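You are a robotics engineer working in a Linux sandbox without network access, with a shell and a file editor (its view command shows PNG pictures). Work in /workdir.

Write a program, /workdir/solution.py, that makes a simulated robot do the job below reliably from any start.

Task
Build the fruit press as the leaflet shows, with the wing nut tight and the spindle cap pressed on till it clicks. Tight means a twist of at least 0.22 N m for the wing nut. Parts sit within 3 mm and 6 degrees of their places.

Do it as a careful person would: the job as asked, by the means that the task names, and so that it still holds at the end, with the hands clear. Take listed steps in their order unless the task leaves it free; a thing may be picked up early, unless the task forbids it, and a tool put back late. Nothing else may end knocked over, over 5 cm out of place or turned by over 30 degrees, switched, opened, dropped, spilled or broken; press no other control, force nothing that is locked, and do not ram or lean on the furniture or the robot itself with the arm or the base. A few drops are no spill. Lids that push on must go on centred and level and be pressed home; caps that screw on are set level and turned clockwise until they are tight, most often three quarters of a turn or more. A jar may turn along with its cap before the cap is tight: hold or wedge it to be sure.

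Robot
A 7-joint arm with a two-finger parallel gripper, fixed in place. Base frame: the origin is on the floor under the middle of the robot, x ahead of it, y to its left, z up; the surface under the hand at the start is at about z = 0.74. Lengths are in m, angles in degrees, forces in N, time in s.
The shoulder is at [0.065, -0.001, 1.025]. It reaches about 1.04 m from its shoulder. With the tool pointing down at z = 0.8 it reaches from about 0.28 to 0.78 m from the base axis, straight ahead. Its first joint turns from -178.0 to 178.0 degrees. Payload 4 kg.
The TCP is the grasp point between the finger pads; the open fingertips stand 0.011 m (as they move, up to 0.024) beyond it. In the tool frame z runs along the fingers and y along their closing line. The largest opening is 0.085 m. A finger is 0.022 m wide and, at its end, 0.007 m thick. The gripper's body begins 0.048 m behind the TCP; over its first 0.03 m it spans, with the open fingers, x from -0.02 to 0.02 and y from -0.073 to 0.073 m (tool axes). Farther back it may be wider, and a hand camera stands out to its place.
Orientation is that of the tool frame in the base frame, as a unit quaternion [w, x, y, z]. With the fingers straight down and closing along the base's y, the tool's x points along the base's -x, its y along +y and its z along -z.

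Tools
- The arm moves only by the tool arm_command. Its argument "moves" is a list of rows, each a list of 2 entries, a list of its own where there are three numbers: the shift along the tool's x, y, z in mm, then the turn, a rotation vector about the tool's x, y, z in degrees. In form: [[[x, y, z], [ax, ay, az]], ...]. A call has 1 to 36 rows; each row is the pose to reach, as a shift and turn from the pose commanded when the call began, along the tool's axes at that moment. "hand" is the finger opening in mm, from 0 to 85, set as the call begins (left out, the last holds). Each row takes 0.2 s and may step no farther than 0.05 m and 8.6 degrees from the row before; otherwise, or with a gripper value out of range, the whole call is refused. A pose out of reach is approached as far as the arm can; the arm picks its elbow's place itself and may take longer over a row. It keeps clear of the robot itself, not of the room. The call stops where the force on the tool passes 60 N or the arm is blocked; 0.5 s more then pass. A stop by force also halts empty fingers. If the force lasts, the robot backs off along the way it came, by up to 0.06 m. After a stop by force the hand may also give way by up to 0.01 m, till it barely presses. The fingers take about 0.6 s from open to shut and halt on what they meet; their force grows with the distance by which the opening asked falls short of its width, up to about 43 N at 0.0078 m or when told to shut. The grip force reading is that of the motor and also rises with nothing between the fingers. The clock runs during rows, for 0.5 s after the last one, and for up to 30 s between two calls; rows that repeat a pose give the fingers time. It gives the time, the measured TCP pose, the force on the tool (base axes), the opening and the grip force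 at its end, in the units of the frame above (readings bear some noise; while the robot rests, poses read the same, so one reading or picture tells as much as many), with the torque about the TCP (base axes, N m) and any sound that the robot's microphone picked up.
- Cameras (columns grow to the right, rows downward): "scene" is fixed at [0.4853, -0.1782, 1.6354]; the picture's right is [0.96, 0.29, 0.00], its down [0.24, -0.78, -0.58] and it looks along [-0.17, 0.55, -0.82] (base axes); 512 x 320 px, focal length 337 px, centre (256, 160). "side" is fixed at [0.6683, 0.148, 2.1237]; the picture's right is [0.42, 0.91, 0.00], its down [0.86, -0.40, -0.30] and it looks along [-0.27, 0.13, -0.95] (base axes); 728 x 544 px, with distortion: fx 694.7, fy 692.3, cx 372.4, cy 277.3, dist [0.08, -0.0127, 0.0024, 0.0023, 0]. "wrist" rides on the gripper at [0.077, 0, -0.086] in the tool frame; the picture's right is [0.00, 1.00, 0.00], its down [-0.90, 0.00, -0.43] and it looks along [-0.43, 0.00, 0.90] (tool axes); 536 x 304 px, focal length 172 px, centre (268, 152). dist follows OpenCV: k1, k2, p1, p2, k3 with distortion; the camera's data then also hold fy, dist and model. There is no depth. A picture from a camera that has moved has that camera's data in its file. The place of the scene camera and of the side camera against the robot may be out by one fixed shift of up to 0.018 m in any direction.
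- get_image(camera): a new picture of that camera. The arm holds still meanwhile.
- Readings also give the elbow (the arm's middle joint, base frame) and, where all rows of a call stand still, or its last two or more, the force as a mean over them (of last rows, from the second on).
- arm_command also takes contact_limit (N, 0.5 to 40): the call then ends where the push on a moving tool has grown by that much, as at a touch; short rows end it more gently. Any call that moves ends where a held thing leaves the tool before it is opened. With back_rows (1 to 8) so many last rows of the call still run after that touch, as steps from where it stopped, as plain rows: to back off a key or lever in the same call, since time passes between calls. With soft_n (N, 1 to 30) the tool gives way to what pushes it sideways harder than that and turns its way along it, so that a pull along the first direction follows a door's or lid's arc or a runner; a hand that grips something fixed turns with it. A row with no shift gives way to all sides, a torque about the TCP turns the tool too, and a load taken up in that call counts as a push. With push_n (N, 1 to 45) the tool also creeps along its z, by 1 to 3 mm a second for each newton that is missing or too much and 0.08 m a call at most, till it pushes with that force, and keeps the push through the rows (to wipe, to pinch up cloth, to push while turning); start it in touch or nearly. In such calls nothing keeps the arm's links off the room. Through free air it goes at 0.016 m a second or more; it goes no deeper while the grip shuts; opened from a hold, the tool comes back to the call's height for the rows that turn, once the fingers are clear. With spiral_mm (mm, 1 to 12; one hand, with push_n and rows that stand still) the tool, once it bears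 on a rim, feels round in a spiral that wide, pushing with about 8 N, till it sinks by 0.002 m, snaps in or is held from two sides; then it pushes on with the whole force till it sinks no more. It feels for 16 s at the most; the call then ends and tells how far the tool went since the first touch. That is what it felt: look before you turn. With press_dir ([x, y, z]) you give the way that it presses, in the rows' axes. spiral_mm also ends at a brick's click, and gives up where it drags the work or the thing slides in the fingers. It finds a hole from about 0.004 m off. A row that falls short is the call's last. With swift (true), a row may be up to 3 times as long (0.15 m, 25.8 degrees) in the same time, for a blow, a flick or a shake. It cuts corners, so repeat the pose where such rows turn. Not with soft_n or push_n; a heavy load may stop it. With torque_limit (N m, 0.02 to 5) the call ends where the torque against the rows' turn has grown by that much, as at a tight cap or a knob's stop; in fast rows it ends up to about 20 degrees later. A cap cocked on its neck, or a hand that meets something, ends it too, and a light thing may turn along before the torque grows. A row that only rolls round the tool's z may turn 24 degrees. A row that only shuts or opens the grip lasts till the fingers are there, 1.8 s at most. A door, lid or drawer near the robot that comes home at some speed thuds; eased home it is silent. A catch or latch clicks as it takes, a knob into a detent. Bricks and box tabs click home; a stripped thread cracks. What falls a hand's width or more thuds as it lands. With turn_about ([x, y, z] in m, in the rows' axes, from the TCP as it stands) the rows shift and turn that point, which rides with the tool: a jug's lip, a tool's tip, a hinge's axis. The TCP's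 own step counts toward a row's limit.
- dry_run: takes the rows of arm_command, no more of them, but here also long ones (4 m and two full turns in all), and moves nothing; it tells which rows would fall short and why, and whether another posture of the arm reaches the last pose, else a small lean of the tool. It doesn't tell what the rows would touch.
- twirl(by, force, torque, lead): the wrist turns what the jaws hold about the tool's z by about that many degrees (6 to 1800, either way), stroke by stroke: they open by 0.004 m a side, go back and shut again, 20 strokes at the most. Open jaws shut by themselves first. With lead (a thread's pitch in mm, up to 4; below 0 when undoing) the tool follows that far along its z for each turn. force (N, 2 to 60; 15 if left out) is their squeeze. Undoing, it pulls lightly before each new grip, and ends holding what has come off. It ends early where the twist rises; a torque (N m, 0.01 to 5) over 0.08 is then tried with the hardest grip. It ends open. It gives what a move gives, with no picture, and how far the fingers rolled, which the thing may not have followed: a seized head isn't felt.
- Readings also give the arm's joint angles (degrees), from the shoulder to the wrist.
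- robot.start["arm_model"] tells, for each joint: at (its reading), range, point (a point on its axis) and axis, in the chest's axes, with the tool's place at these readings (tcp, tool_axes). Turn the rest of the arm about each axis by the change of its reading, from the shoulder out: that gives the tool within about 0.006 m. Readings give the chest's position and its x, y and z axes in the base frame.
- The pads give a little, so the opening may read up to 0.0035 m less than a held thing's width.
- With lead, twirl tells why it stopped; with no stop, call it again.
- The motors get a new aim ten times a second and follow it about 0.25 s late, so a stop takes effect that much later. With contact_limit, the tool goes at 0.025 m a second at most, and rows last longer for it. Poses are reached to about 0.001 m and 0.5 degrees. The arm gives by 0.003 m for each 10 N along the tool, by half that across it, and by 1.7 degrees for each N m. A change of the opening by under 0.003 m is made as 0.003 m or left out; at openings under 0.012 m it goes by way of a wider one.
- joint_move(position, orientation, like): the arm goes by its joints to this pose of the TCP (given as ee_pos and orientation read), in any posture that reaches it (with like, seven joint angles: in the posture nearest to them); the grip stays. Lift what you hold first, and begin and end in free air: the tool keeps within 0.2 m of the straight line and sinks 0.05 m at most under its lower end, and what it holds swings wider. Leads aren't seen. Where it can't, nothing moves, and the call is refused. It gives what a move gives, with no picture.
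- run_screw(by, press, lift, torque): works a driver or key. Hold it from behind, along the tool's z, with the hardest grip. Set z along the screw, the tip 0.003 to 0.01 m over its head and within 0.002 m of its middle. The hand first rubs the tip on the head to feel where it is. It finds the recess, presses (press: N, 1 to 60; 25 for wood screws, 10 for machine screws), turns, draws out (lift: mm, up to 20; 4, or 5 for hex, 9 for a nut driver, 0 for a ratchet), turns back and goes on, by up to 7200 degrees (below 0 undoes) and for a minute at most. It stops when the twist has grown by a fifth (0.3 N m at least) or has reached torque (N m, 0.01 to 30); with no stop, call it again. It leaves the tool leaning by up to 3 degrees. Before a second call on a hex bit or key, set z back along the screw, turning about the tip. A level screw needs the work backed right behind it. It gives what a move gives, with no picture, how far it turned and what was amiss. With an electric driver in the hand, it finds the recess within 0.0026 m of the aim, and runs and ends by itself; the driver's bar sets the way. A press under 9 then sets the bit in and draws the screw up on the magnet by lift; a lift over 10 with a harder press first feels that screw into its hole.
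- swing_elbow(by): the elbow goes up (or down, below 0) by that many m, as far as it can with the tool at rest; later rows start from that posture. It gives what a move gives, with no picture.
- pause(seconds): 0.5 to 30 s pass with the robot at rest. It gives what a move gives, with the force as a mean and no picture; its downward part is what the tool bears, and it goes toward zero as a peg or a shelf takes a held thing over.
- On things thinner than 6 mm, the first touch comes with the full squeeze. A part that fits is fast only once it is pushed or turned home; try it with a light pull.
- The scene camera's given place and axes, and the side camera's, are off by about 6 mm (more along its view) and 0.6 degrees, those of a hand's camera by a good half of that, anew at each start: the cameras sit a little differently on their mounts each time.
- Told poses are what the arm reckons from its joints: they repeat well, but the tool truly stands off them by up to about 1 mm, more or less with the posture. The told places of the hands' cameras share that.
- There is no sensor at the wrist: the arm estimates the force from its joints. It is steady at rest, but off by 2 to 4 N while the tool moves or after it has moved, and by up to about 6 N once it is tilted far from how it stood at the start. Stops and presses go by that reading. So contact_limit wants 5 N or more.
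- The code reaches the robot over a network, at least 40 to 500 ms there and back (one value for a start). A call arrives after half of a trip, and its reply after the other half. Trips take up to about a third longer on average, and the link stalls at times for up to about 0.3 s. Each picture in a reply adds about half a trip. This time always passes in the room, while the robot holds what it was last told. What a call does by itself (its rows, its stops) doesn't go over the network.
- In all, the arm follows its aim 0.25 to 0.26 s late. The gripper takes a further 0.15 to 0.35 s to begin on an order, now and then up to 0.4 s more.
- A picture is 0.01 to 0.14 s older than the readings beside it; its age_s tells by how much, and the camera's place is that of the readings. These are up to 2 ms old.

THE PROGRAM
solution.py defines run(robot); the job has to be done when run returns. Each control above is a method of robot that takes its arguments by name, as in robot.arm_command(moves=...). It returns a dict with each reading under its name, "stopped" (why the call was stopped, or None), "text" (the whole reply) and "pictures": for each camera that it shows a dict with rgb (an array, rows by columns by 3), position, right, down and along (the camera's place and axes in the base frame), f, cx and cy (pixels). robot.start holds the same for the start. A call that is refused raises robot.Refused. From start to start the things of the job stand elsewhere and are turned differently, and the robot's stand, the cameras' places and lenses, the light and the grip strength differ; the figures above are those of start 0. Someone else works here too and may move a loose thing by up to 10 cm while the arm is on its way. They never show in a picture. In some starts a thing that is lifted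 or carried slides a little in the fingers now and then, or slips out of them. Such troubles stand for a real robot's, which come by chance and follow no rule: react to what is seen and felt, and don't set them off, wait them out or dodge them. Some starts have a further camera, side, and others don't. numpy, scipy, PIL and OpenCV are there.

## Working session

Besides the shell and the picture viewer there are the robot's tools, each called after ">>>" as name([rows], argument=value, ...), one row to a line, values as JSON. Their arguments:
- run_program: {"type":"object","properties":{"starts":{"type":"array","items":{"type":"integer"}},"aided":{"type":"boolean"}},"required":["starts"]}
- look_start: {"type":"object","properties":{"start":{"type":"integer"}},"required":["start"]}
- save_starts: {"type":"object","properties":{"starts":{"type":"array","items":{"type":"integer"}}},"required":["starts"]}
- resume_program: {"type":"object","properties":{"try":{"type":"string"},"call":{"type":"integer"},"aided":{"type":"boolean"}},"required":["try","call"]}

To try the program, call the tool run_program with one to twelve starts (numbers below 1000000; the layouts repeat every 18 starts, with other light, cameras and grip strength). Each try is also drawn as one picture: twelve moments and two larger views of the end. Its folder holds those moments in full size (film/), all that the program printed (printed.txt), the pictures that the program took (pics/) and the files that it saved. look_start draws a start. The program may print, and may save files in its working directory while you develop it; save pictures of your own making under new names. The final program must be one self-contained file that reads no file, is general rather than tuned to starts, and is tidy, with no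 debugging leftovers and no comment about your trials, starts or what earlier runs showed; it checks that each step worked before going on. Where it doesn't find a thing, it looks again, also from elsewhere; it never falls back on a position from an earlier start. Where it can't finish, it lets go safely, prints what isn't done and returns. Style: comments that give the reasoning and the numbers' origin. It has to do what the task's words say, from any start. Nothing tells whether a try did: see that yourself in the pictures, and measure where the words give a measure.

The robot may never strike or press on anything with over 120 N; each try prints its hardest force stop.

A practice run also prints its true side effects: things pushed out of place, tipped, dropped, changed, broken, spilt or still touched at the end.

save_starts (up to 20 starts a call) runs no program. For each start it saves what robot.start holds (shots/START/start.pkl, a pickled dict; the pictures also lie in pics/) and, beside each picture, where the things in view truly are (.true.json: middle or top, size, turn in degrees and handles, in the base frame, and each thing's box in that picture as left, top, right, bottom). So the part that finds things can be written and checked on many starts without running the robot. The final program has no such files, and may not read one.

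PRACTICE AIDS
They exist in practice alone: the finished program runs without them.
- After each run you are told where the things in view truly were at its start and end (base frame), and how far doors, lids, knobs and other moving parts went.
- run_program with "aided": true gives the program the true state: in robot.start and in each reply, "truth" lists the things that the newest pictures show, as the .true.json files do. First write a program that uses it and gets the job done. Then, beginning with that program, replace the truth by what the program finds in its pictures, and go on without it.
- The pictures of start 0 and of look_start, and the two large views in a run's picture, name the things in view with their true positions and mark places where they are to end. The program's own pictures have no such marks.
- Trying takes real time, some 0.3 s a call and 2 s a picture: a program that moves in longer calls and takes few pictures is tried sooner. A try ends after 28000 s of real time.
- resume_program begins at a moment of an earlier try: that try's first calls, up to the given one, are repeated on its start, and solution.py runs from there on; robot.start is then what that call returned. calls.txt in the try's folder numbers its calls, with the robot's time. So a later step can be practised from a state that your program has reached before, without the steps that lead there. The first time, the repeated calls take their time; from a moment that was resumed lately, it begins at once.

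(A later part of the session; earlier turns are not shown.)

```bash
cd /workdir; cat src/p1_geometry.py src/p2_shapes.py
```

```text
"""Builds the fruit press as its leaflet shows.

Order of the leaflet: drain disc, six staves on the side away from the spout, the other six,
hoop, pressing plate, block (across the spout's direction), thrust collar, wing nut, cap.

Everything is found with the wrist camera.  A sweep over the bench finds the parts by colour and
shape; just before each grip and each insertion a close picture is matched to the parts' edges.
Grips and paths are chosen against a model of the hand, the arm's reach and all things seen.

Lengths are in m and angles in degrees.  Poses are 4 x 4 matrices in the base frame.
"""
import copy
import functools
from typing import NamedTuple

import cv2
import numpy as np
from numpy.linalg import inv, norm
from scipy.ndimage import distance_transform_edt
from scipy.optimize import linear_sum_assignment
from scipy.spatial import KDTree
from scipy.spatial.transform import Rotation

X, Y, Z = np.eye(3)


# ---------------------------------------------------------------------------------------- poses

def shift(x=0.0, y=0.0, z=0.0):
    T = np.eye(4)
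    T[:3, 3] = x, y, z
    return T


def spin(axis, angle=1.0):
    T = np.eye(4)
    T[:3, :3] = cv2.Rodrigues(np.radians(angle) * np.asarray(axis, float))[0]
    return T


def about(point, T):
    """The motion T, made about a point instead of the origin."""
    return shift(*point) @ T @ shift(*-np.asarray(point))


def nudge(x):
    """A small motion from three shifts and a rotation vector."""
    return shift(*x[:3]) @ spin(x[3:6])


def nudges(x):
    """The same for many rows of six at once."""
    T = np.tile(np.eye(4), (len(x), 1, 1))
    T[:, :3, :3], T[:, :3, 3] = Rotation.from_rotvec(x[:, 3:], degrees=True).as_matrix(), x[:, :3]
    return T


def raised(T, rise):
    return shift(z=rise) @ T


def carry(T, points):
    return np.asarray(points) @ T[:3, :3].T + T[:3, 3]


def turn_between(A, B):
    """Rotation vector from pose A to pose B, in A's axes."""
    return Rotation.from_matrix(A[:3, :3].T @ B[:3, :3]).as_rotvec(degrees=True)


def apart(A, B):
    return norm(A[:3, 3] - B[:3, 3])


def wrap(angle, period=360):
    return (angle + period / 2) % period - period / 2


def bearing(v):
    return np.degrees(np.arctan2(v[1], v[0]))


def toward(angle):
    return np.array([np.cos(np.radians(angle)), np.sin(np.radians(angle)), 0.0])


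def tilt_of(T):
    return np.degrees(np.arccos(np.clip(T[2, 2], -1, 1)))


def tipping(a, b):
    """The shortest rotation vector that takes the unit vector a to b."""
    axis = np.cross(a, b)
    return axis / max(norm(axis), 1e-12) * np.degrees(np.arctan2(norm(axis), a @ b))


def first(items):
    return items[0]


def steps(low, high, step):
    """Middles of equal pieces, none longer than step, from low to high."""
    n = max(1, int(np.ceil((high - low) / step)))
    return low + (np.arange(n) + 0.5) * (high - low) / n


def ticks(low, high, step):
    """Evenly spaced values from low to high, both included, no more than step apart."""
    return np.linspace(low, high, max(1, int(np.ceil(abs(high - low) / step - 1e-9))) + 1)


def grid(*axes):
    return np.stack(np.meshgrid(*axes, indexing="ij"), -1).reshape(-1, len(axes))


def circle(radius, z, step):
    a = steps(0, 2 * np.pi, min(0.5, step / max(radius, 1e-6)))
    return np.c_[radius * np.cos(a), radius * np.sin(a), np.full(len(a), z)]


# --------------------------------------------------------------------------------------- solids
# Things are lists of boxes and tubes.  The same solids give the edges to match in a picture,
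# tell what hides what, and keep the hand off things.

class Solid:
    SKIN = 0.0003    # a solid must not hide its own edges, so rays meet it this much inside
    hollow = False   # a pocket or bore: only its mouth is seen, and it is in nothing's way

    def moved(self, T):
        other = copy.copy(self)
        other.set(T @ self.at)
        return other

    def set(self, at):
        self.at, self.back = at, inv(at)
        extent = abs(at[:3, :3]) @ self.corner
        self.low, self.high = at[:3, 3] - extent, at[:3, 3] + extent

    def distance(self, points):
        q = self.outside(carry(self.back, points))
        return norm(np.maximum(q, 0), axis=-1) + np.minimum(q.max(-1), 0)

    def meets(self, eye, rays):
        """The multiple of each ray from the eye at which it enters the solid; inf if it misses."""
        rays = rays @ self.at[:3, :3]
        return self.entry(carry(self.back, eye), np.where(abs(rays) < 1e-9, 1e-9, rays))

    def edges(self, eye, step):
        points, along = self.local_edges(carry(self.back, eye), step)
        return carry(self.at, points), along @ self.at[:3, :3].T

    def surface(self, step):
        return carry(self.at, self.local_surface(step))


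class Box(Solid):
    def __init__(self, size, at, colour=None, hollow=False):
        self.half = self.corner = np.array(size) / 2
        self.colour, self.hollow, self.bound = colour, hollow, norm(self.half)
        self.set(at)

    def outside(self, p):
        return abs(p) - self.half

    def entry(self, eye, rays):
        half = self.half - self.SKIN
        a, b = (-half - eye) / rays, (half - eye) / rays
        enter = np.maximum(np.minimum(a, b).max(1), 0)
        return np.where(enter < np.maximum(a, b).min(1), enter, np.inf)

    def local_edges(self, eye, step):
        points, along = [], []
        for k, half in enumerate(self.half):
            axes = [[-h, h] for h in self.half]
            axes[k] = steps(-half + 0.0015, half - 0.0015, step)   # corners are blurred
            points.append(grid(*axes))
            along.append(np.tile(np.eye(3)[k], (len(points[-1]), 1)))
        points, along = np.vstack(points), np.vstack(along)
        keep = (points[:, 2] == self.half[2]) | (not self.hollow)
        return points[keep], along[keep]

    def local_surface(self, step):
        p = grid(*[ticks(-h, h, step) for h in self.half])
        return p[(abs(p) > self.half - 1e-9).any(1)]


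class Tube(Solid):
    """A cylinder along z, with or without a bore."""

    def __init__(self, radius, low, high, colour=None, bore=0.0, hollow=False, at=shift()):
        self.radius, self.bore, self.half = radius, bore, (high - low) / 2
        self.colour, self.hollow, self.bound = colour, hollow, np.hypot(radius, self.half)
        self.corner = np.array([radius, radius, self.half])
        self.set(at @ shift(z=(low + high) / 2))

    def outside(self, p):
        r = np.hypot(p[..., 0], p[..., 1])
        side = np.maximum(r - self.radius, self.bore - r) if self.bore else r - self.radius
        return np.stack([side, abs(p[..., 2]) - self.half], -1)

    def entry(self, eye, rays):
        def within(radius):
            a = (rays[:, :2] ** 2).sum(1)
            middle = -(rays[:, :2] @ eye[:2]) / a
            half = np.sqrt(np.maximum(middle ** 2 - (eye[:2] @ eye[:2] - radius ** 2) / a, 0))
            return middle - half, middle + half

        ends = (np.array([[-1], [1]]) * (self.half - self.SKIN) - eye[2]) / rays[:, 2]
        enter, leave = within(self.radius - self.SKIN)
        enter = np.maximum(np.maximum(enter, ends.min(0)), 0)
        open_from, open_to = within(self.bore + self.SKIN if self.bore else 0)
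        enter = np.where((enter > open_from) & (enter < open_to), open_to, enter)
        return np.where(enter < np.minimum(leave, ends.max(0)), enter, np.inf)

    def local_edges(self, eye, step):
        rims = [(self.radius, self.half)]
        if not self.hollow:
            rims += [(self.radius, -self.half)] + [(self.bore, s * self.half) for s in (1, -1) if self.bore]
        points = np.vstack([circle(r, z, step) for r, z in rims])
        along = np.cross(Z, points)
        along /= norm(along, axis=1)[:, None]
        if not self.hollow and norm(eye[:2]) > self.radius and self.half > 0.003:
            # the two lines where the side turns away from the eye
            opening = np.degrees(np.arccos(self.radius / norm(eye[:2])))
            heights = steps(-self.half + 0.0015, self.half - 0.0015, step)[:, None] * Z
            for side in (1, -1):
                points = np.vstack([points, self.radius * toward(bearing(eye) + side * opening) + heights])
                along = np.vstack([along, np.tile(Z, (len(heights), 1))])
        return points, along

    def local_surface(self, step):
        rings = [(r, z) for r in ticks(self.bore, self.radius, step) for z in (-self.half, self.half)]
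        rings += [(self.radius, z) for z in ticks(-self.half, self.half, step)[1:-1]]
        return np.vstack([circle(r, z, step) for r, z in rings])


def placed(shape, T):
    return [solid.moved(T) for solid in shape]


def painted(shape):
    """The solids by whose colour a thing is known: the first, and those like it."""
    return [solid for solid in shape if solid.colour == shape[0].colour]


def in_sight(solids, eye, rays):
    """The solids that may be met by a bundle of rays: those near the cone that holds it."""
    rays = rays / norm(rays, axis=1)[:, None]
    axis = rays.sum(0) / norm(rays.sum(0))
    cone = np.arccos((rays @ axis).min().clip(-1, 1))
    ways = np.array([s.at[:3, 3] - eye for s in solids]).reshape(-1, 3)
    far = norm(ways, axis=1)
    off = far * np.sin((np.arccos((ways @ axis / far).clip(-1, 1)) - cone).clip(0, np.pi / 2))
    return [s for s, miss in zip(solids, off) if miss < s.bound and not s.hollow]


def hidden(points, eye, solids):
    out = np.zeros(len(points), bool)
    for solid in in_sight(solids, eye, points - eye) if len(points) else ():
        out |= solid.meets(eye, points - eye) < 1
    return out


# ------------------------------------------------------------------------------ the press's kit
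# Sizes were measured in close pictures and by touch.  Each thing's origin is the middle of its
# underside, with z up when it stands as it does in the press.

BENCH = 0.74
SLOT_CIRCLE, SLOT_MOUTH, SLOT_FLOOR = 0.058, 0.056, 0.042
BASKET_TOP, SPINDLE_TOP = 0.137, 0.215
STAVE = np.array([0.010, 0.022, 0.095])   # x is its thickness, which is radial in the press
RACK_PITCH, RACK_FLOOR, RACK_TOP = 0.044, 0.006, 0.022

# Places of the staves in the stand's frame, whose -y is the spout.  The leaflet begins with
# the first six.
SLOTS = [spin(Z, 30 * k) @ shift(SLOT_CIRCLE, 0, SLOT_FLOOR) for k in range(12)]
POCKETS = [shift((k - 2.5) * RACK_PITCH, 0, RACK_FLOOR) for k in range(6)]


def socket(seat, depth=SLOT_MOUTH - SLOT_FLOOR):
    """The hole for a stave, with 0.5 mm of play all round."""
    return Box((0.011, 0.023, depth), seat @ shift(z=depth / 2), hollow=True)


def mouth(radius, at):
    """Where a bore opens, toward at's z."""
    return Tube(radius, -0.005, 0, hollow=True, at=at)


SHAPES = {
    "stand": [Tube(0.092, 0.030, 0.060, "red", bore=0.0885),
              Tube(0.0885, 0.030, 0.040, "red"),
              Tube(0.070, 0.040, SLOT_MOUTH, "red", bore=0.048),
              Box((0.024, 0.028, 0.012), shift(0, -0.106, 0.044), "red"),
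              Tube(0.005, 0.040, SPINDLE_TOP)] + [socket(s) for s in SLOTS]
    + [Box((0.024, 0.024, 0.030), spin(Z, a) @ shift(0.076, 0, 0.015), "red") for a in (90, 210, 330)],
    "leaflet": [Box((0.330, 0.416, 0.004), shift(z=0.147) @ spin(Y, -60))],
    "rack": [Box((0.264, 0.053, RACK_TOP), shift(z=RACK_TOP / 2), "pale")] + [socket(p, RACK_TOP - RACK_FLOOR) for p in POCKETS],
    "stave": [Box(STAVE - chamfer, shift(z=STAVE[2] / 2), "wood") for chamfer in ((0, 0, 0.003), (0.003, 0.003, 0))],
    "disc": [Tube(0.045, 0, 0.003, "pale"), Tube(0.012, 0.003, 0.024, "pale", bore=0.0065)],
    "hoop": [Tube(0.0688, 0, 0.016, "red", bore=0.065), Tube(0.0683, 0.013, 0.0165, "red", bore=0.0537)],
    "plate": [Tube(0.012, 0.015, 0.085, "black", bore=0.0065), Tube(0.050, 0, 0.015, "wood")],
    "block": [Box((0.080, 0.032, 0.020), shift(z=0.010), "wood"), mouth(0.0065, shift(z=0.020)), mouth(0.0065, spin(X, 180))],
    "collar": [Tube(0.016, 0, 0.010, "brass", bore=0.0065)],
    "nut": [Tube(0.012, 0, 0.016, "black", bore=0.0063)]
    + [Box((0.021, 0.007, 0.015), spin(Z, a) @ shift(0.020, 0, 0.014) @ spin(Y, -58), "black") for a in (0, 180)],
    "cap": [Tube(0.0105, 0, 0.0155, "yellow"), Tube(0.006, 0.019, 0.020, "yellow"), mouth(0.0055, spin(X, 180))],
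}


@functools.cache
def skin_of(name, step=0.002):
    """Points all over a thing."""
    return np.vstack([s.surface(step) for s in SHAPES[name] if not s.hollow])


def middle_of(name):
    return (skin_of(name).min(0) + skin_of(name).max(0)) / 2


def lying(name, turn):
    """The pose of a thing turned like that, on a surface, with its middle over the origin."""
    x, y, _ = carry(turn, middle_of(name))
    return shift(-x, -y, -carry(turn, skin_of(name))[:, 2].min()) @ turn


# The ways in which each part rests squarely on the bench.
UPRIGHT, ON_SIDE, ON_FACE, UPSIDE_DOWN = shift(), spin(X, 90), spin(Y, 90), spin(X, 180)
LIES = {name: [lying(name, turn) for turn in turns] for name, turns in {
    "stave": (ON_FACE, ON_SIDE), "disc": (UPRIGHT, UPSIDE_DOWN), "hoop": (UPRIGHT, ON_SIDE, UPSIDE_DOWN),
    "plate": (UPRIGHT,), "block": (UPRIGHT, ON_SIDE), "collar": (UPRIGHT, ON_SIDE),
    "nut": (UPRIGHT, ON_SIDE, UPSIDE_DOWN), "cap": (UPRIGHT, ON_SIDE, UPSIDE_DOWN)}.items()}


# ------------------------------------------------------------------------------------- the hand

CAMERA = np.array([0.077, 0, -0.086])   # in the tool frame


def fingertip(gap):
    """How far the tips stand beyond the TCP.  The fingers swing on links 57 mm long, which
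    gives the stated 11 mm when open and 24 mm when shut."""
    return np.sqrt(0.0571 ** 2 - (gap / 2 - 0.0055) ** 2) - 0.0328


def hand_shape(gap):
    """The gripper, its camera and the wrist in the tool frame, as seen in the fixed cameras."""
    def box(x, y, z):
        return Box([b - a for a, b in (x, y, z)], shift(*[(a + b) / 2 for a, b in (x, y, z)]))

    def link(a, b, width):
        run = np.subtract(b, a)
        at = shift(0, *np.add(a, b) / 2) @ spin(X, np.degrees(np.arctan2(run[1], run[0])))
        return Box((width, norm(run) + 0.008, 0.012), at)

    y, tip = gap / 2, fingertip(gap)
    swing = np.radians(40.4) - np.arcsin((y - 0.0055) / 0.0571)
    knee = 0.0306 + 0.0317 * np.cos(swing - 0.12), -0.0838 + 0.0317 * np.sin(swing - 0.12)
    finger = [box((-0.011, 0.011), (y, y + 0.007), (tip - 0.0375, tip)),
              box((-0.0065, 0.0065), (y + 0.007, y + 0.013), (tip - 0.0375, tip - 0.006)),
              link((y + 0.0072, tip - 0.0445), (y + 0.0251, tip - 0.051), 0.027),
              link((0.0127, -0.0773), (y + 0.0072, tip - 0.0445), 0.039),
              link((y + 0.0251, tip - 0.051), knee, 0.027),
              link((0.0306, -0.0838), knee, 0.027)]
    body = [box((-0.02, 0.02), (-0.02, 0.02), (-0.078, -0.048)),
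            box((-0.03, 0.03), (-0.0375, 0.0375), (-0.096, -0.078)),
            Tube(0.0375, -0.140, -0.096), Tube(0.047, -0.355, -0.140),
            box((-0.054, -0.033), (-0.017, 0.017), (-0.125, -0.085)),
            box((0.0375, 0.079), (-0.045, 0.045), (-0.178, -0.128)),
            box((0.0675, 0.0975), (-0.022, 0.022), (-0.128, -0.083))]
    return finger + placed(finger, spin(Z, 180)) + body


def hand_in_view(gap):
    """What of the hand its own camera sees: the fingers and the palm."""
    return hand_shape(gap)[:14]
```

```bash
cd /workdir; cat src/p3_vision.py
```

```text
# --------------------------------------------------------------------------------------- vision

def ramp(v, zero, one):
    return np.clip((v - zero) / (one - zero), 0, 1)


def colour_maps(rgb, patch):
    """How much each pixel looks like each material, from 0 to 1.

    Light and colour cast vary, so colours are log ratios against the bench's wood.  The limits
    lie midway between what the materials and the bench show.  patch is a piece of the bench,
    in px, that is much larger than a stave.
    """
    log = np.log(cv2.GaussianBlur(rgb.astype(np.float32), (0, 0), 0.6) + 8)
    tones = np.stack([log[..., 0] - log[..., 1], log[..., 1] - log[..., 2], log[..., 1]], -1)
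    orange = (abs(tones - (0.29, 0.6, 5.0)) < (0.17, 0.3, 0.8)).all(-1)
    bench = np.median(tones[orange], 0) if orange.sum() > 3000 else (0.29, 0.45, 5.0)
    red, yellow, light = np.moveaxis(tones - bench, -1, 0)
    maps = {
        "red": ramp(red - yellow, 0.5, 0.75) * ramp(red, -0.05, 0.1) * ramp(light, -2.6, -2.2),
        "black": np.maximum(ramp(light, -0.5, -0.9) * ramp(red + yellow, 0.15, -0.15), ramp(light, -1.4, -1.8) * ramp(red, 0.5, 0.35)),
        "wood": ramp(red, 0.08, 0.2) * ramp(red, 0.8, 0.6) * ramp(yellow, -0.28, -0.15) * ramp(light, -0.05, -0.35),
        "pale": ramp(red + yellow, -0.22, -0.38) * ramp(red, -0.08, -0.16) * ramp(light, -0.8, -0.5),
        "yellow": ramp(yellow - 2 * red, 0.25, 0.5) * ramp(yellow, -0.05, 0.15),
        "bench": ramp(np.hypot(red, 0.7 * yellow), 0.24, 0.14) * ramp(light, -1.0, -0.6),
    }
    # Oak that faces the light is only 0.055 ruddier than the bench round it.  Shadows and grain
    # change this mix of the three tones least, by about 0.01.
    timber = ramp(red, -0.16, -0.1) * ramp(yellow - 0.2 * red, -0.28, -0.18) * ramp(red - yellow, 0.6, 0.45) * ramp(light, -2.6, -2.2)
    ruddy, usual = cv2.GaussianBlur(red - 0.32 * yellow + 0.15 * light, (0, 0), 0.7), 0
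    for limit in (0.08, 0.03, 0.03):
        weight = timber * (ruddy - usual < limit)
        usual = cv2.blur(ruddy * weight, (patch, patch)) / (cv2.blur(weight, (patch, patch)) + 0.05)
    maps["wood"] = np.maximum(maps["wood"], timber * ramp(ruddy - usual, 0.015, 0.04))
    gleam = ramp(red, -0.08, -0.16) * ramp(light, 0.05, 0.25) * ramp(yellow - red, -0.15, 0)
    mirrored_bench = ramp(yellow - red, 0.08, 0.25) * ramp(yellow, 0.25, 0.4)
    maps["brass"] = np.max([maps["yellow"], gleam, mirrored_bench], 0)
    return {name: m.astype(np.float32) for name, m in maps.items()}


def sample(image, uv, method=cv2.INTER_LINEAR):
    """The image's values at any array of pixel positions; 0 outside it."""
    flat = uv.reshape(-1, 2).astype(np.float32)
    rows = np.pad(flat, ((0, -len(flat) % 1024), (0, 0))).reshape(-1, 1024, 2)
    values = cv2.remap(image, rows, None, method)
    return values.reshape(-1, *image.shape[2:])[:len(flat)].reshape(uv.shape[:-1] + image.shape[2:])


class View:
    """One picture of the wrist camera, with where the camera and the hand were."""

    def __init__(self, picture, tool, gap, mount):
        self.rgb, self.tool, self.gap = np.asarray(picture["rgb"]), tool, gap
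        self.told = shift(*picture["position"])
        axes = np.array([picture[k] for k in ("right", "down", "along")], float).T
        self.told[:3, :3] = Rotation.from_matrix(axes).as_matrix()
        self.focal = np.array([picture["f"], picture.get("fy", picture["f"])])
        self.centre = np.array([picture["cx"], picture["cy"]]) - 0.5   # told from the pixel's corner
        self.linear = ((self.rgb / 255.0) ** 2.2).astype(np.float32)   # edges blur evenly in linear light
        self.colours, self.kept = colour_maps(self.rgb, int(0.12 * picture["f"] / (self.told[2, 3] - BENCH))), {}
        self.hand = placed(hand_in_view(gap), tool)
        self.remount(mount)
        self.clear = cv2.erode(self.free_of(self.hand), np.ones((9, 9)), borderValue=0)

    def remount(self, mount):
        """mount: how the camera really sits against where it is told to be."""
        self.pose = self.told @ nudge(mount)
        self.eye = self.pose[:3, 3]

    def project(self, points):
        q = (points - self.eye) @ self.pose[:3, :3]
        return self.focal * q[..., :2] / np.maximum(q[..., 2:], 1e-3) + self.centre

    def rays(self, uv):
        return np.c_[(uv - self.centre) / self.focal, np.ones(len(uv))] @ self.pose[:3, :3].T

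    def free_of(self, solids):
        """1 for the pixels outside the solids' outlines, 0 for those inside."""
        free = np.ones(self.rgb.shape[:2], np.float32)
        for solid in solids:
            corners = solid.surface(0.05)
            corners = corners[(corners - self.eye) @ self.pose[:3, 2] > 0.01]
            if len(corners):
                cv2.fillConvexPoly(free, cv2.convexHull(self.project(corners).round().astype(np.int32)), 0)
        return free

    def expect(self, solids, colour):
        """What the known solids leave to be explained.  Per pixel: how far along the camera's axis
        the first of them is (10 m for none), likeness to the colour, and whether that tells anything."""
        size = self.rgb.shape[1::-1]
        depth, telling = np.full(size[::-1], 10, np.float32), np.ones(size[::-1], np.float32)
        for solid in solids:
            uv = self.project(grid(*zip(solid.low, solid.high)))
            (left, top), (right, bottom) = (np.clip(a, 0, size).astype(int) for a in (uv.min(0), uv.max(0) + 1))
            box = np.s_[top:bottom, left:right]
            meets = solid.meets(self.eye, self.rays(grid(np.arange(left, right), np.arange(top, bottom)))).reshape(right - left, bottom - top).T
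            telling[box][meets < depth[box]] = solid.colour not in (colour, None)   # steel and print show any colour
            depth[box] = np.minimum(depth[box], meets)
        seen = self.colours[colour]
        if colour == "wood":   # before something known, oak need not differ from the bench
            seen = np.maximum(seen, self.colours["bench"] * (cv2.dilate(depth, np.ones((5, 5))) < 10))
        return depth, seen, cv2.erode(telling, np.ones((3, 3)))

    def probe_map(self, colour, known=()):
        """Per pixel: likeness to the colour, likeness to the bench, and being neither the hand
        nor one of the known solids."""
        free = self.clear * self.free_of(known)
        return np.dstack([self.colours[colour] * free, self.colours["bench"] * free, free])

    def slopes(self):
        """Per pixel, the products xx, xy and yy of the colours' relative slopes."""
        if "slopes" not in self.kept:
            log = np.log(cv2.GaussianBlur(self.linear, (0, 0), 0.8) + 0.01)
            dy, dx = np.gradient(log, axis=(0, 1))
            self.kept["slopes"] = np.dstack([(a * b).mean(2) for a, b in ((dx, dx), (dx, dy), (dy, dy))])
        return self.kept["slopes"]

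    def edges(self, solids, around):
        """Points on the solids' edges that this picture shows, and the edges' directions."""
        step = max(0.002, 2.5 * norm(solids[0].at[:3, 3] - self.eye) / self.focal[0])   # some 2.5 px
        points, along = (np.vstack(a) for a in zip(*[s.edges(self.eye, step) for s in solids]))
        uv = self.project(points)
        keep = ((uv > 6) & (uv < np.array(self.rgb.shape[1::-1]) - 7)).all(1)
        keep &= norm(self.project(points + 0.001 * along) - uv, axis=1) > 0.1   # not seen end-on
        keep[keep] = ~hidden(points[keep], self.eye, solids + around + self.hand)
        return points[keep], along[keep]

    def across(self, points, along):
        uv = self.project(points)
        run = self.project(points + 1e-4 * along) - uv
        return uv, run[:, ::-1] * (-1, 1) / norm(run, axis=1)[:, None]

    def contrast(self, uv, normal, offsets):
        """Relative change of colour over 1.5 px along the normals, at offsets 0.5 px apart."""
        line = np.arange(offsets[0] - 0.75, offsets[-1] + 1, 0.5)[:, None] * normal[:, None] + uv[:, None]
        side = normal[:, None, ::-1] * (-0.6, 0.6)
        profile = sum(sample(self.linear, line + s * side, cv2.INTER_CUBIC) for s in (-1, 1)) / 2
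        return norm(profile[:, 3:] - profile[:, :-3], axis=2), norm(profile, axis=2)

    def snap(self, points, along, span):
        """For each edge point, the clearest edge of the picture within span px across it."""
        uv, normal = self.across(points, along)
        offsets = np.arange(-span - 0.5, span + 0.75, 0.5)
        change, level = self.contrast(uv, normal, offsets)
        before, here, after = change[:, :-2], change[:, 1:-1], change[:, 2:]
        strength = here / (np.maximum(level[:, 1:-4], level[:, 4:-1]) + 0.01) * (here >= before) * (here > after)
        best = (strength * np.exp(-0.5 * (offsets[1:-1] / span) ** 2)).argmax(1)
        a, b, c, strength = (m[np.arange(len(uv)), best] for m in (before, here, after, strength))
        offset = offsets[1:-1][best] + np.clip(0.25 * (a - c) / np.minimum(a - 2 * b + c, -1e-9), -0.5, 0.5)
        # wood grain and noise stay under a contrast of 0.1
        return uv + offset[:, None] * normal, normal, ramp(strength, 0.06, 0.25)


def solve(misses, x, spread, scale, worth):
    """A few steps of robust least squares.  misses(x) gives px errors and their weights; spread
    is how far each unknown is believed to lie from 0, and scale the error that counts as large.
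    Points of one edge err alike, so all together count as no more than worth separate ones."""
    for _ in range(3):
        error, weight = misses(x)
        slope = np.stack([(misses(x + 0.01 * d)[0] - error) / 0.01 for d in np.diag(spread) if d.any()], 1)
        weight = weight / (1 + (error / scale) ** 2) * min(1, worth / len(error)) / 0.5 ** 2   # a point is good to 0.5 px
        free = spread > 0
        normal = slope.T @ (slope * weight[:, None]) + np.eye(free.sum())
        x = x.copy()
        x[free] -= spread[free] * np.linalg.solve(normal, slope.T @ (weight * error) + x[free] / spread[free])
    error, weight = misses(x)
    return x, np.mean((weight > 0.3) & (abs(error) < 0.7))


def fit(views, shape, T, spread, around=(), pivot=None, spans=(3, 2, 1.5)):
    """Moves a thing from the pose T till its edges lie on the pictures' edges.

    spread tells how far it may be off along and about the axes of the frame pivot.
    Gives the pose and the share of its visible edges that were matched.
    """
    pivot = shift(*T[:3, 3]) if pivot is None else pivot
    local, spread, x, share = inv(pivot) @ T, np.array(spread, float), np.zeros(6), 0.0
    for span in spans:
        now = pivot @ nudge(x) @ local
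        matches = []
        for view in views:
            points, along = view.edges(placed(shape, now), list(around))
            if len(points) > 5:
                matches.append((view, carry(inv(now), points), *view.snap(points, along, span)))
        if not matches:
            return T, 0.0

        def misses(x):
            pose = pivot @ nudge(x) @ local
            error = [((v.project(carry(pose, p)) - uv) * n).sum(1) for v, p, uv, n, _ in matches]
            return np.concatenate(error), np.concatenate([m[4] for m in matches])

        x, share = solve(misses, x, spread, span / 4, 40 * len(matches))
    return pivot @ nudge(x) @ local, share


def align(views, shape, T, tries, around=()):
    """Of the poses in tries, all near T, the one that lays the most edge points on edges.
    It brings a thing close enough for fit()."""
    score = np.zeros(len(tries))
    for view in views:
        points, along = view.edges(placed(shape, T), list(around))
        if len(points) > 5:
            points, along = (a[::1 + len(a) // 150] for a in (points, along))
            normal = view.across(points, along)[1]
            tried = carry(inv(T), points) @ tries[:, :3, :3].transpose(0, 2, 1) + tries[:, None, :3, 3]
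            slopes = sample(view.slopes(), view.project(tried))
            energy = (slopes * np.c_[normal[:, 0] ** 2, 2 * normal.prod(1), normal[:, 1] ** 2]).sum(-1)
            strength = np.sqrt(np.maximum(energy, 0))
            score += (strength / (strength + 0.12)).sum(1)
    return tries[score.argmax()] if score.any() else T


def variants(T, pivot, *axes):
    """T, moved along and about the axes of the frame pivot by all mixes of the six lists of values."""
    return pivot @ nudges(grid(*map(np.atleast_1d, axes))) @ inv(pivot) @ T


def nearby(T, reach, turn=0.0, middle=None):
    """Poses round T: level shifts up to reach, with turns up to turn about the vertical through middle."""
    shifts = np.linspace(-reach, reach, 13)
    return variants(T, shift(*(T[:3, 3] if middle is None else middle)), shifts, shifts, 0, 0, 0, np.linspace(-turn, turn, 13 if turn else 1))


def refit(views, shape, T, tries, spread, around=(), pivot=None):
    """Fits a thing from T, or from one of the poses in tries if that matches clearly better."""
    stayed, moved = (fit(views, shape, P, spread, around, pivot) for P in (T, align(views, shape, T, tries, around)))
    return moved if moved[1] > stayed[1] + 0.08 else stayed


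STAND_MARKS = [socket(s) for s in SLOTS] + [Tube(r, 0.04, SLOT_MOUTH, hollow=True) for r in (0.048, 0.070)]
SPINDLE_END = Tube(0.005, 0.19, SPINDLE_TOP)


def calibrate(views, T):
    """Finds how the camera sits on its mount, and the stand's pose, from views all round it."""
    stand = SHAPES["stand"]
    # At first every view places the stand for itself, as they disagree by the mount's error.
    poses = [align([v], STAND_MARKS, T, nearby(T, 0.010, 6), placed(stand, T)) for v in views]
    poses = [fit([v], STAND_MARKS, P, (0.004,) * 3 + (0, 0, 4), placed(stand, P))[0] for v, P in zip(views, poses)]
    # The mount is stated to be off by some 3 mm and 0.35 degrees.
    spread, x = np.array([0.003] * 3 + [0.4] * 3 + [0.01, 0.01, 0.0003, 0.05, 0.05, 5]), np.zeros(12)
    for stage, (span, scale) in enumerate(((2, 5), (2, 1), (3, 1), (3, 0.7), (2, 0.5), (1.5, 0.4))):
        # The spindle's end is much nearer than the slots, which tells a shift from a turn.
        marks, matches = STAND_MARKS + [SPINDLE_END] * (stage > 1), []
        for view, pose in zip(views, poses):
            points, along = view.edges(placed(marks, pose), placed(stand, pose))
            if len(points) > 5:
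                matches.append((view, carry(inv(pose), points), *view.snap(points, along, span)))

        def misses(x):
            error = []
            for view, points, uv, normal, _ in matches:
                view.remount(x[:6])
                error.append(((view.project(carry(T @ nudge(x[6:]), points)) - uv) * normal).sum(1))
            return np.concatenate(error), np.concatenate([m[4] for m in matches])

        x, share = solve(misses, x, spread, scale, np.inf)
        poses = [T @ nudge(x[6:])] * len(views)
    return x[:6], poses[0], share


def is_round(shape, T):
    return all(isinstance(s, Tube) for s in painted(shape)) and tilt_of(T) % 179 < 1


def spot(views, shape, places, known, turns=None):
    """The eight likeliest poses of an upright thing among places on the bench, by its colour alone."""
    solids = painted(shape)
    colour, size = solids[0].colour, max(s.bound + norm(s.at[:2, 3]) for s in solids)
    step = max(0.003, size / 14)
    inside = np.vstack([s.surface(step) for s in solids])
    inside = inside[~hidden(inside, 10 * Z, solids)]
    level = np.median(inside[:, 2])
    beside = grid(*[ticks(-size - 0.02, size + 0.02, step)] * 2, [level])
    away = KDTree(np.vstack([s.surface(0.002) for s in solids])[:, :2]).query(beside[:, :2])[0]
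    beside = beside[(away > 0.005) & (away < 0.007 + step)]
    inside, beside = (p[np.random.default_rng(0).permutation(len(p))[:60]] for p in (inside, beside))
    maps = [view.probe_map(colour, known) for view in views]

    def score(places, angle, n):
        total, weights = np.zeros(len(places)), np.zeros(len(places))
        for view, probes in zip(views, maps):
            on, off = (sample(probes, view.project(carry(spin(Z, angle), p[:n]) + places[:, None])).mean(1)
                       for p in (inside, beside))
            sight = view.eye - places
            weight = ramp(on[:, 2], 0.5, 0.9) * (sight[:, 2] / norm(sight, axis=1)) ** 4   # steep views hide least
            on, off = on / (on[:, 2:] + 1e-6), off / (off[:, 2:] + 1e-6)
            total += weight * (on[:, 0] * (0.6 + 0.4 * off[:, 1]) - 0.7 * off[:, 0])
            weights += weight
        return total / (weights + 0.03)

    if turns is None and not is_round(shape, UPRIGHT):
        turns = steps(0, 180, np.degrees(0.007 / size))
        middles = [sample(cv2.blur(m[..., 0], (5, 5)), v.project(places + level * Z)) for v, m in zip(views, maps)]
        places = places[np.max(middles, 0) > 0.15]
    turns = np.array([0.0] if turns is None else turns)
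    if not len(places):
        return []
    # A few probes at every place first, then all of them where those look promising.
    rough = np.max([score(places, a, 12) for a in turns[::3]], 0)
    places = places[np.argsort(-rough)[:1000]]
    scores = np.array([score(places, a, 60) for a in turns])
    angles, scores, found = turns[scores.argmax(0)], scores.max(0), []
    while len(found) < 8 and scores.max() > 0.1:
        best = scores.argmax()
        found.append(shift(*places[best]) @ spin(Z, angles[best]))
        scores[norm(places - places[best], axis=1) < 0.01 + 0.6 * norm(inside[:, :2], axis=1).max()] = 0
    return found


def likeness(views, shape, T, around=()):
    """How well a thing's outline holds its colour in and leaves it out beside, up to 1."""
    solids = placed(shape, T)
    coloured = painted(solids)
    skin, tally = np.vstack([s.surface(0.01) for s in coloured]), np.zeros((2, 3))
    before = list(around) + [s for s in solids if s.at[2, 3] > skin[:, 2].max()]
    for view in views:
        uv = view.project(skin)
        low, high = np.maximum(uv.min(0) - 8, 0), np.minimum(uv.max(0) + 8, view.rgb.shape[1::-1])
        if (high - low < 10).any():
            continue
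        axes = [np.arange(a, b, 1 + (high - low).max() // 90) for a, b in zip(low, high)]
        uv, size = grid(*axes), [len(a) for a in axes]
        rays, depths = view.rays(uv), norm(skin - view.eye, axis=1)
        rays /= norm(rays, axis=1)[:, None]
        mask = hidden(view.eye + rays * (depths.max() + 0.001), view.eye, coloured).reshape(size).astype(np.uint8)
        inside = cv2.erode(mask, np.ones((2, 2))).ravel() > 0
        beside = (cv2.dilate(mask, np.ones((9, 9))) > cv2.dilate(mask, np.ones((3, 3)))).ravel()
        values = sample(view.probe_map(shape[0].colour), uv)
        # Pixels tell nothing where something else is in front, or where the colour is to be seen anyway.
        others = in_sight(before, view.eye, rays)
        meets = np.array([np.full(len(uv), 10)] + [s.meets(view.eye, rays) for s in others])
        alike = np.uint8([0] + [s.colour in (shape[0].colour, None) for s in others])
        if shape[0].colour == "wood":
            backed = cv2.erode((meets.min(0) < 10).astype(np.uint8).reshape(size), np.ones((5, 5))).ravel()
            values[:, 0] = np.maximum(values[:, 0], values[:, 1] * backed)
        anyway = cv2.dilate(alike[meets.argmin(0)].reshape(size), np.ones((3, 3))).ravel()
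        values[(meets.min(0) < depths.mean()) | (anyway > 0)] = 0
        tally += values[inside].sum(0), values[beside].sum(0)
    (on, _, seen), (off, bench, near) = tally
    return on / (seen + 10) * (0.7 + 0.3 * bench / (near + 10)) - off / (near + 10)


def settle(views, shape, T, around=(), reach=0.006):
    """Refines the rough pose of a thing on the bench.  Gives the pose and a score: the mean of
    how well its edges and its colours match."""
    size, middle = max(s.bound + norm(s.at[:2, 3]) for s in shape), (T @ shape[0].at)[:3, 3]
    turn = 0 if is_round(shape, T) else min(15, np.degrees(4 * reach / size))
    T = align(views, shape, T, nearby(T, reach, turn, middle), around)
    T, share = fit(views, shape, T, (0.004, 0.004, 0, 0, 0, 4 * bool(turn)), around, shift(*middle))
    return T, (share + likeness(views, shape, T, around)) / 2


def find_spout(views, T, step, around=()):
    """The stand's slots repeat every 30 degrees and are faint from afar.  Its spout tells how it
    is turned; that is tried in steps from the pose T."""
    tray, spout = placed(SHAPES["stand"][:3], T), SHAPES["stand"][3:4]
    return max((T @ spin(Z, a) for a in range(0, 360, step)), key=lambda P: likeness(views, spout, P, tray + list(around)))


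def find_leaflet(views, places, turns):
    """The leaflet is too big to be seen whole.  Gives the pose in which the most of its outline
    is white just inside and not white just outside."""
    face = SHAPES["leaflet"][0]
    rim = grid(ticks(-1, 0.2, 0.15), ticks(-1, 1, 0.15), [0])
    rim = rim[(abs(rim) > 0.99).any(1)]
    inner, outer = (carry(face.at, rim * (face.half + margin)) for margin in (-0.01, 0.01))
    scores = np.zeros((len(turns), len(places)))
    for view in views:
        probes = view.probe_map("pale")
        for row, angle in zip(scores, turns):
            on, off = (sample(probes, view.project(carry(spin(Z, angle), p) + places[:, None])) for p in (inner, outer))
            row += ((on[..., 0] - off[..., 0]) * on[..., 2] * off[..., 2]).sum(1)
    turn, place = np.unravel_index(scores.argmax(), scores.shape)
    return shift(*places[place]) @ spin(Z, turns[turn])


class Evidence:
    """Where in space the pictures show a part's colour that no known thing accounts for.
    It finds a part however it has fallen."""

    def __init__(self, views, name, known, near, reach):
        self.views, self.name, self.shape, self.known = views, name, SHAPES[name], known
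        self.rng, self.cell = np.random.default_rng(0), max(0.002, reach / 60)
        self.low, high = (near[0] - reach, near[1] - reach, BENCH - 0.006), (near[0] + reach, near[1] + reach, BENCH + 0.245)
        axes = [np.arange(a, b, self.cell) for a, b in zip(self.low, high)]
        self.places = grid(*[ticks(a[0], a[-1], 0.004) for a in axes[:2]], [BENCH])
        self.cells = grid(*axes).reshape(*map(len, axes), 3)
        self.colour = self.vote(self.shape[0].colour)
        self.taken = self.cells[..., 2] < BENCH - 0.001
        for solid in known:
            box = tuple(slice(*np.searchsorted(a, (b, c))) for a, b, c in zip(axes, solid.low, solid.high))
            self.taken[box] |= solid.distance(self.cells[box]) < -0.001
        self.room = distance_transform_edt(~self.taken) * self.cell
        # Probes in the part's frame: in its coloured solids, 6 mm outside them, and on its skin.
        space = self.rng.uniform(skin_of(name).min(0) - 0.01, skin_of(name).max(0) + 0.01, (20000, 3))
        away = np.min([s.distance(space) for s in painted(self.shape)], 0)
        self.inside, self.beside = space[away < -0.001][:50], space[abs(away - 0.006) < 0.002][:50]
        self.skin, self.middle = self.rng.choice(skin_of(name), 50), self.inside.mean(0)
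        self.levers = np.radians(np.sqrt(self.inside.var(0) @ (1 - np.eye(3))))   # m per degree about each axis

    def vote(self, colour):
        """Per cell: 1 if all pictures show the colour there, 0 if none can tell, -1 if they show another."""
        votes, witnesses, square = 0.0, 1, np.ones((3, 3))
        for view in self.views:
            depth, coloured, telling = view.expect(self.known, colour)
            coloured = ramp(coloured, 0.1, 0.6)
            vote = coloured * cv2.erode(telling, square) - 1.5 * (1 - cv2.dilate(coloured, square))
            maps = sample(np.dstack([vote, cv2.erode(depth, square) * view.clear]), view.project(self.cells), cv2.INTER_NEAREST)
            seen = (self.cells - view.eye) @ view.pose[:3, 2] < maps[..., 1]
            votes, witnesses = votes + maps[..., 0] * seen, witnesses + seen
        return np.clip(1.25 * votes / witnesses, -1, 1)

    def at(self, values, poses, probes):
        """Per pose, the values at the probes."""
        index = np.rint((probes @ poses[:, :3, :3].transpose(0, 2, 1) + poses[:, None, :3, 3] - self.low) / self.cell)
        return values.ravel()[np.ravel_multi_index(np.moveaxis(index.astype(int), -1, 0), values.shape, mode="clip")]

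    def promise(self, poses):
        """Good poses fill the coloured space, have no more of it all round, and rest on
        something without reaching into it."""
        return (self.at(self.colour, poses, self.inside).mean(1) - 0.7 * self.at(self.colour, poses, self.beside).clip(0).mean(1)
                - 2 * self.at(self.taken, poses, 0.8 * self.skin + 0.2 * self.middle).mean(1)
                - ramp(self.at(self.room, poses, self.skin).min(1), 0.005, 0.025))

    def jiggled(self, poses, step, lie=None):
        """Each of the poses, moved at random by about step.  With lie, they turn about the vertical only."""
        moves = self.rng.normal(0, step, (len(poses), 6)) / np.r_[1, 1, 1, self.levers]
        if lie is not None:
            moves[:, 3:] = np.outer(moves[:, 3:] @ lie[2, :3], lie[2, :3])
        return poses @ shift(*self.middle) @ nudges(moves) @ shift(*-self.middle)

    def rough_poses(self, count, lie=None):
        """Random poses on the coloured cells, improved step by step.  Gives the best that differ."""
        seeds, n = self.cells[(self.colour > 0.3) & ~self.taken & (self.room < 0.06)], 40000
        if not len(seeds):
            return []
        poses = np.tile(np.eye(4), (n, 1, 1))
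        poses[:, :3, :3] = (Rotation.random(n, self.rng).as_matrix() if lie is None else
                            Rotation.from_rotvec(np.outer(self.rng.uniform(-np.pi, np.pi, n), Z)).as_matrix() @ lie[:3, :3])
        poses[:, :3, 3] = self.rng.choice(seeds, n) - (poses[:, :3, :3] @ self.rng.choice(self.inside, n)[..., None])[..., 0]
        poses = poses[np.argsort(-self.promise(poses))[:400 if lie is None else 150]]
        for step in np.geomspace(9 * self.levers.max() + 0.001, 0.0005, 14):
            tried = np.array([poses] + [self.jiggled(poses, step, lie) for _ in range(19)])
            scores = self.promise(tried.reshape(-1, 4, 4)).reshape(20, -1)
            poses, scores = tried[scores.argmax(0), np.arange(len(poses))], scores.max(0)
        found, outline = [], KDTree(skin_of(self.name))
        for T in poses[np.argsort(-scores)[:(scores > 0).sum()]]:
            if len(found) < count and all(outline.query(carry(inv(P) @ T, self.skin))[0].max() > 0.004 for P in found):
                found.append(T)
        return found

    def judge(self, T, share, seated=False):
        """The score of a fitted pose.  It takes edges and colour alike to score well."""
        score = np.sqrt(share * max(0, likeness(self.views, self.shape, T, self.known)))
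        score *= ramp(self.at(self.colour, T[None], self.inside).mean(), -0.2, 0.4)
        if seated:   # a seat holds a part in just this pose, which makes it likelier
            return max(score + 0.22, share - 0.25)
        # Known things may have been shoved a few mm by the fall.
        points = carry(T, skin_of(self.name, 0.004))
        room = min([points[:, 2].min() - BENCH] + [s.distance(points).min() + 0.003 for s in self.known
                                                   if (s.low < points.max(0) + 0.01).all() and (s.high > points.min(0) - 0.01).all()])
        return score - 0.3 * ramp(-room, 0.001, 0.008) - 0.3 * ramp(room, 0.006, 0.015)

    def fit_freely(self, T):
        T, share = fit(self.views, self.shape, T, (0.003,) * 3 + (8,) * 3, self.known, shift(*carry(T, self.middle)), (3, 3, 2, 1.5))
        return self.judge(T, share), T

    def fit_level(self, T):
        """Fits a part that lies level.  Lying squarely is likelier than any other one pose."""
        height, middle = carry(T, skin_of(self.name))[:, 2].min() - BENCH, carry(T, self.middle)
        on_bench, shifts = height < 0.007, ticks(-0.004, 0.004, 0.001)
        T = raised(T, -height * on_bench)
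        tries = variants(T, shift(*middle), shifts, shifts, 0 if on_bench else 1.5 * shifts, 0, 0, ticks(-8, 8, 2))
        spread = (0.003, 0.003, 0, 0, 0, 8) if on_bench else (0.003, 0.003, 0.003, 1, 1, 8)
        T, share = fit(self.views, self.shape, align(self.views, self.shape, T, tries, self.known), spread, self.known, shift(*middle))
        return self.judge(T, share) + 0.04, T

    def poses(self, hunches=()):
        """Scores and poses, best first."""
        found = [self.fit_freely(T) for T in self.rough_poses(12) + list(hunches)]
        for _ in range(3 * bool(found)):   # an edge is easily taken for its neighbour, so the best fit is shaken
            found += [self.fit_freely(T) for T in self.jiggled(np.array([max(found, key=first)[1]] * 8), 0.002)]
        for lie in LIES[self.name]:
            poses = self.rough_poses(4, lie) + [T @ lie for T in spot(self.views, placed(self.shape, lie), self.places, self.known)[:4]]
            found += [self.fit_level(T) for T in poses]
        return sorted(found, key=first, reverse=True)
```

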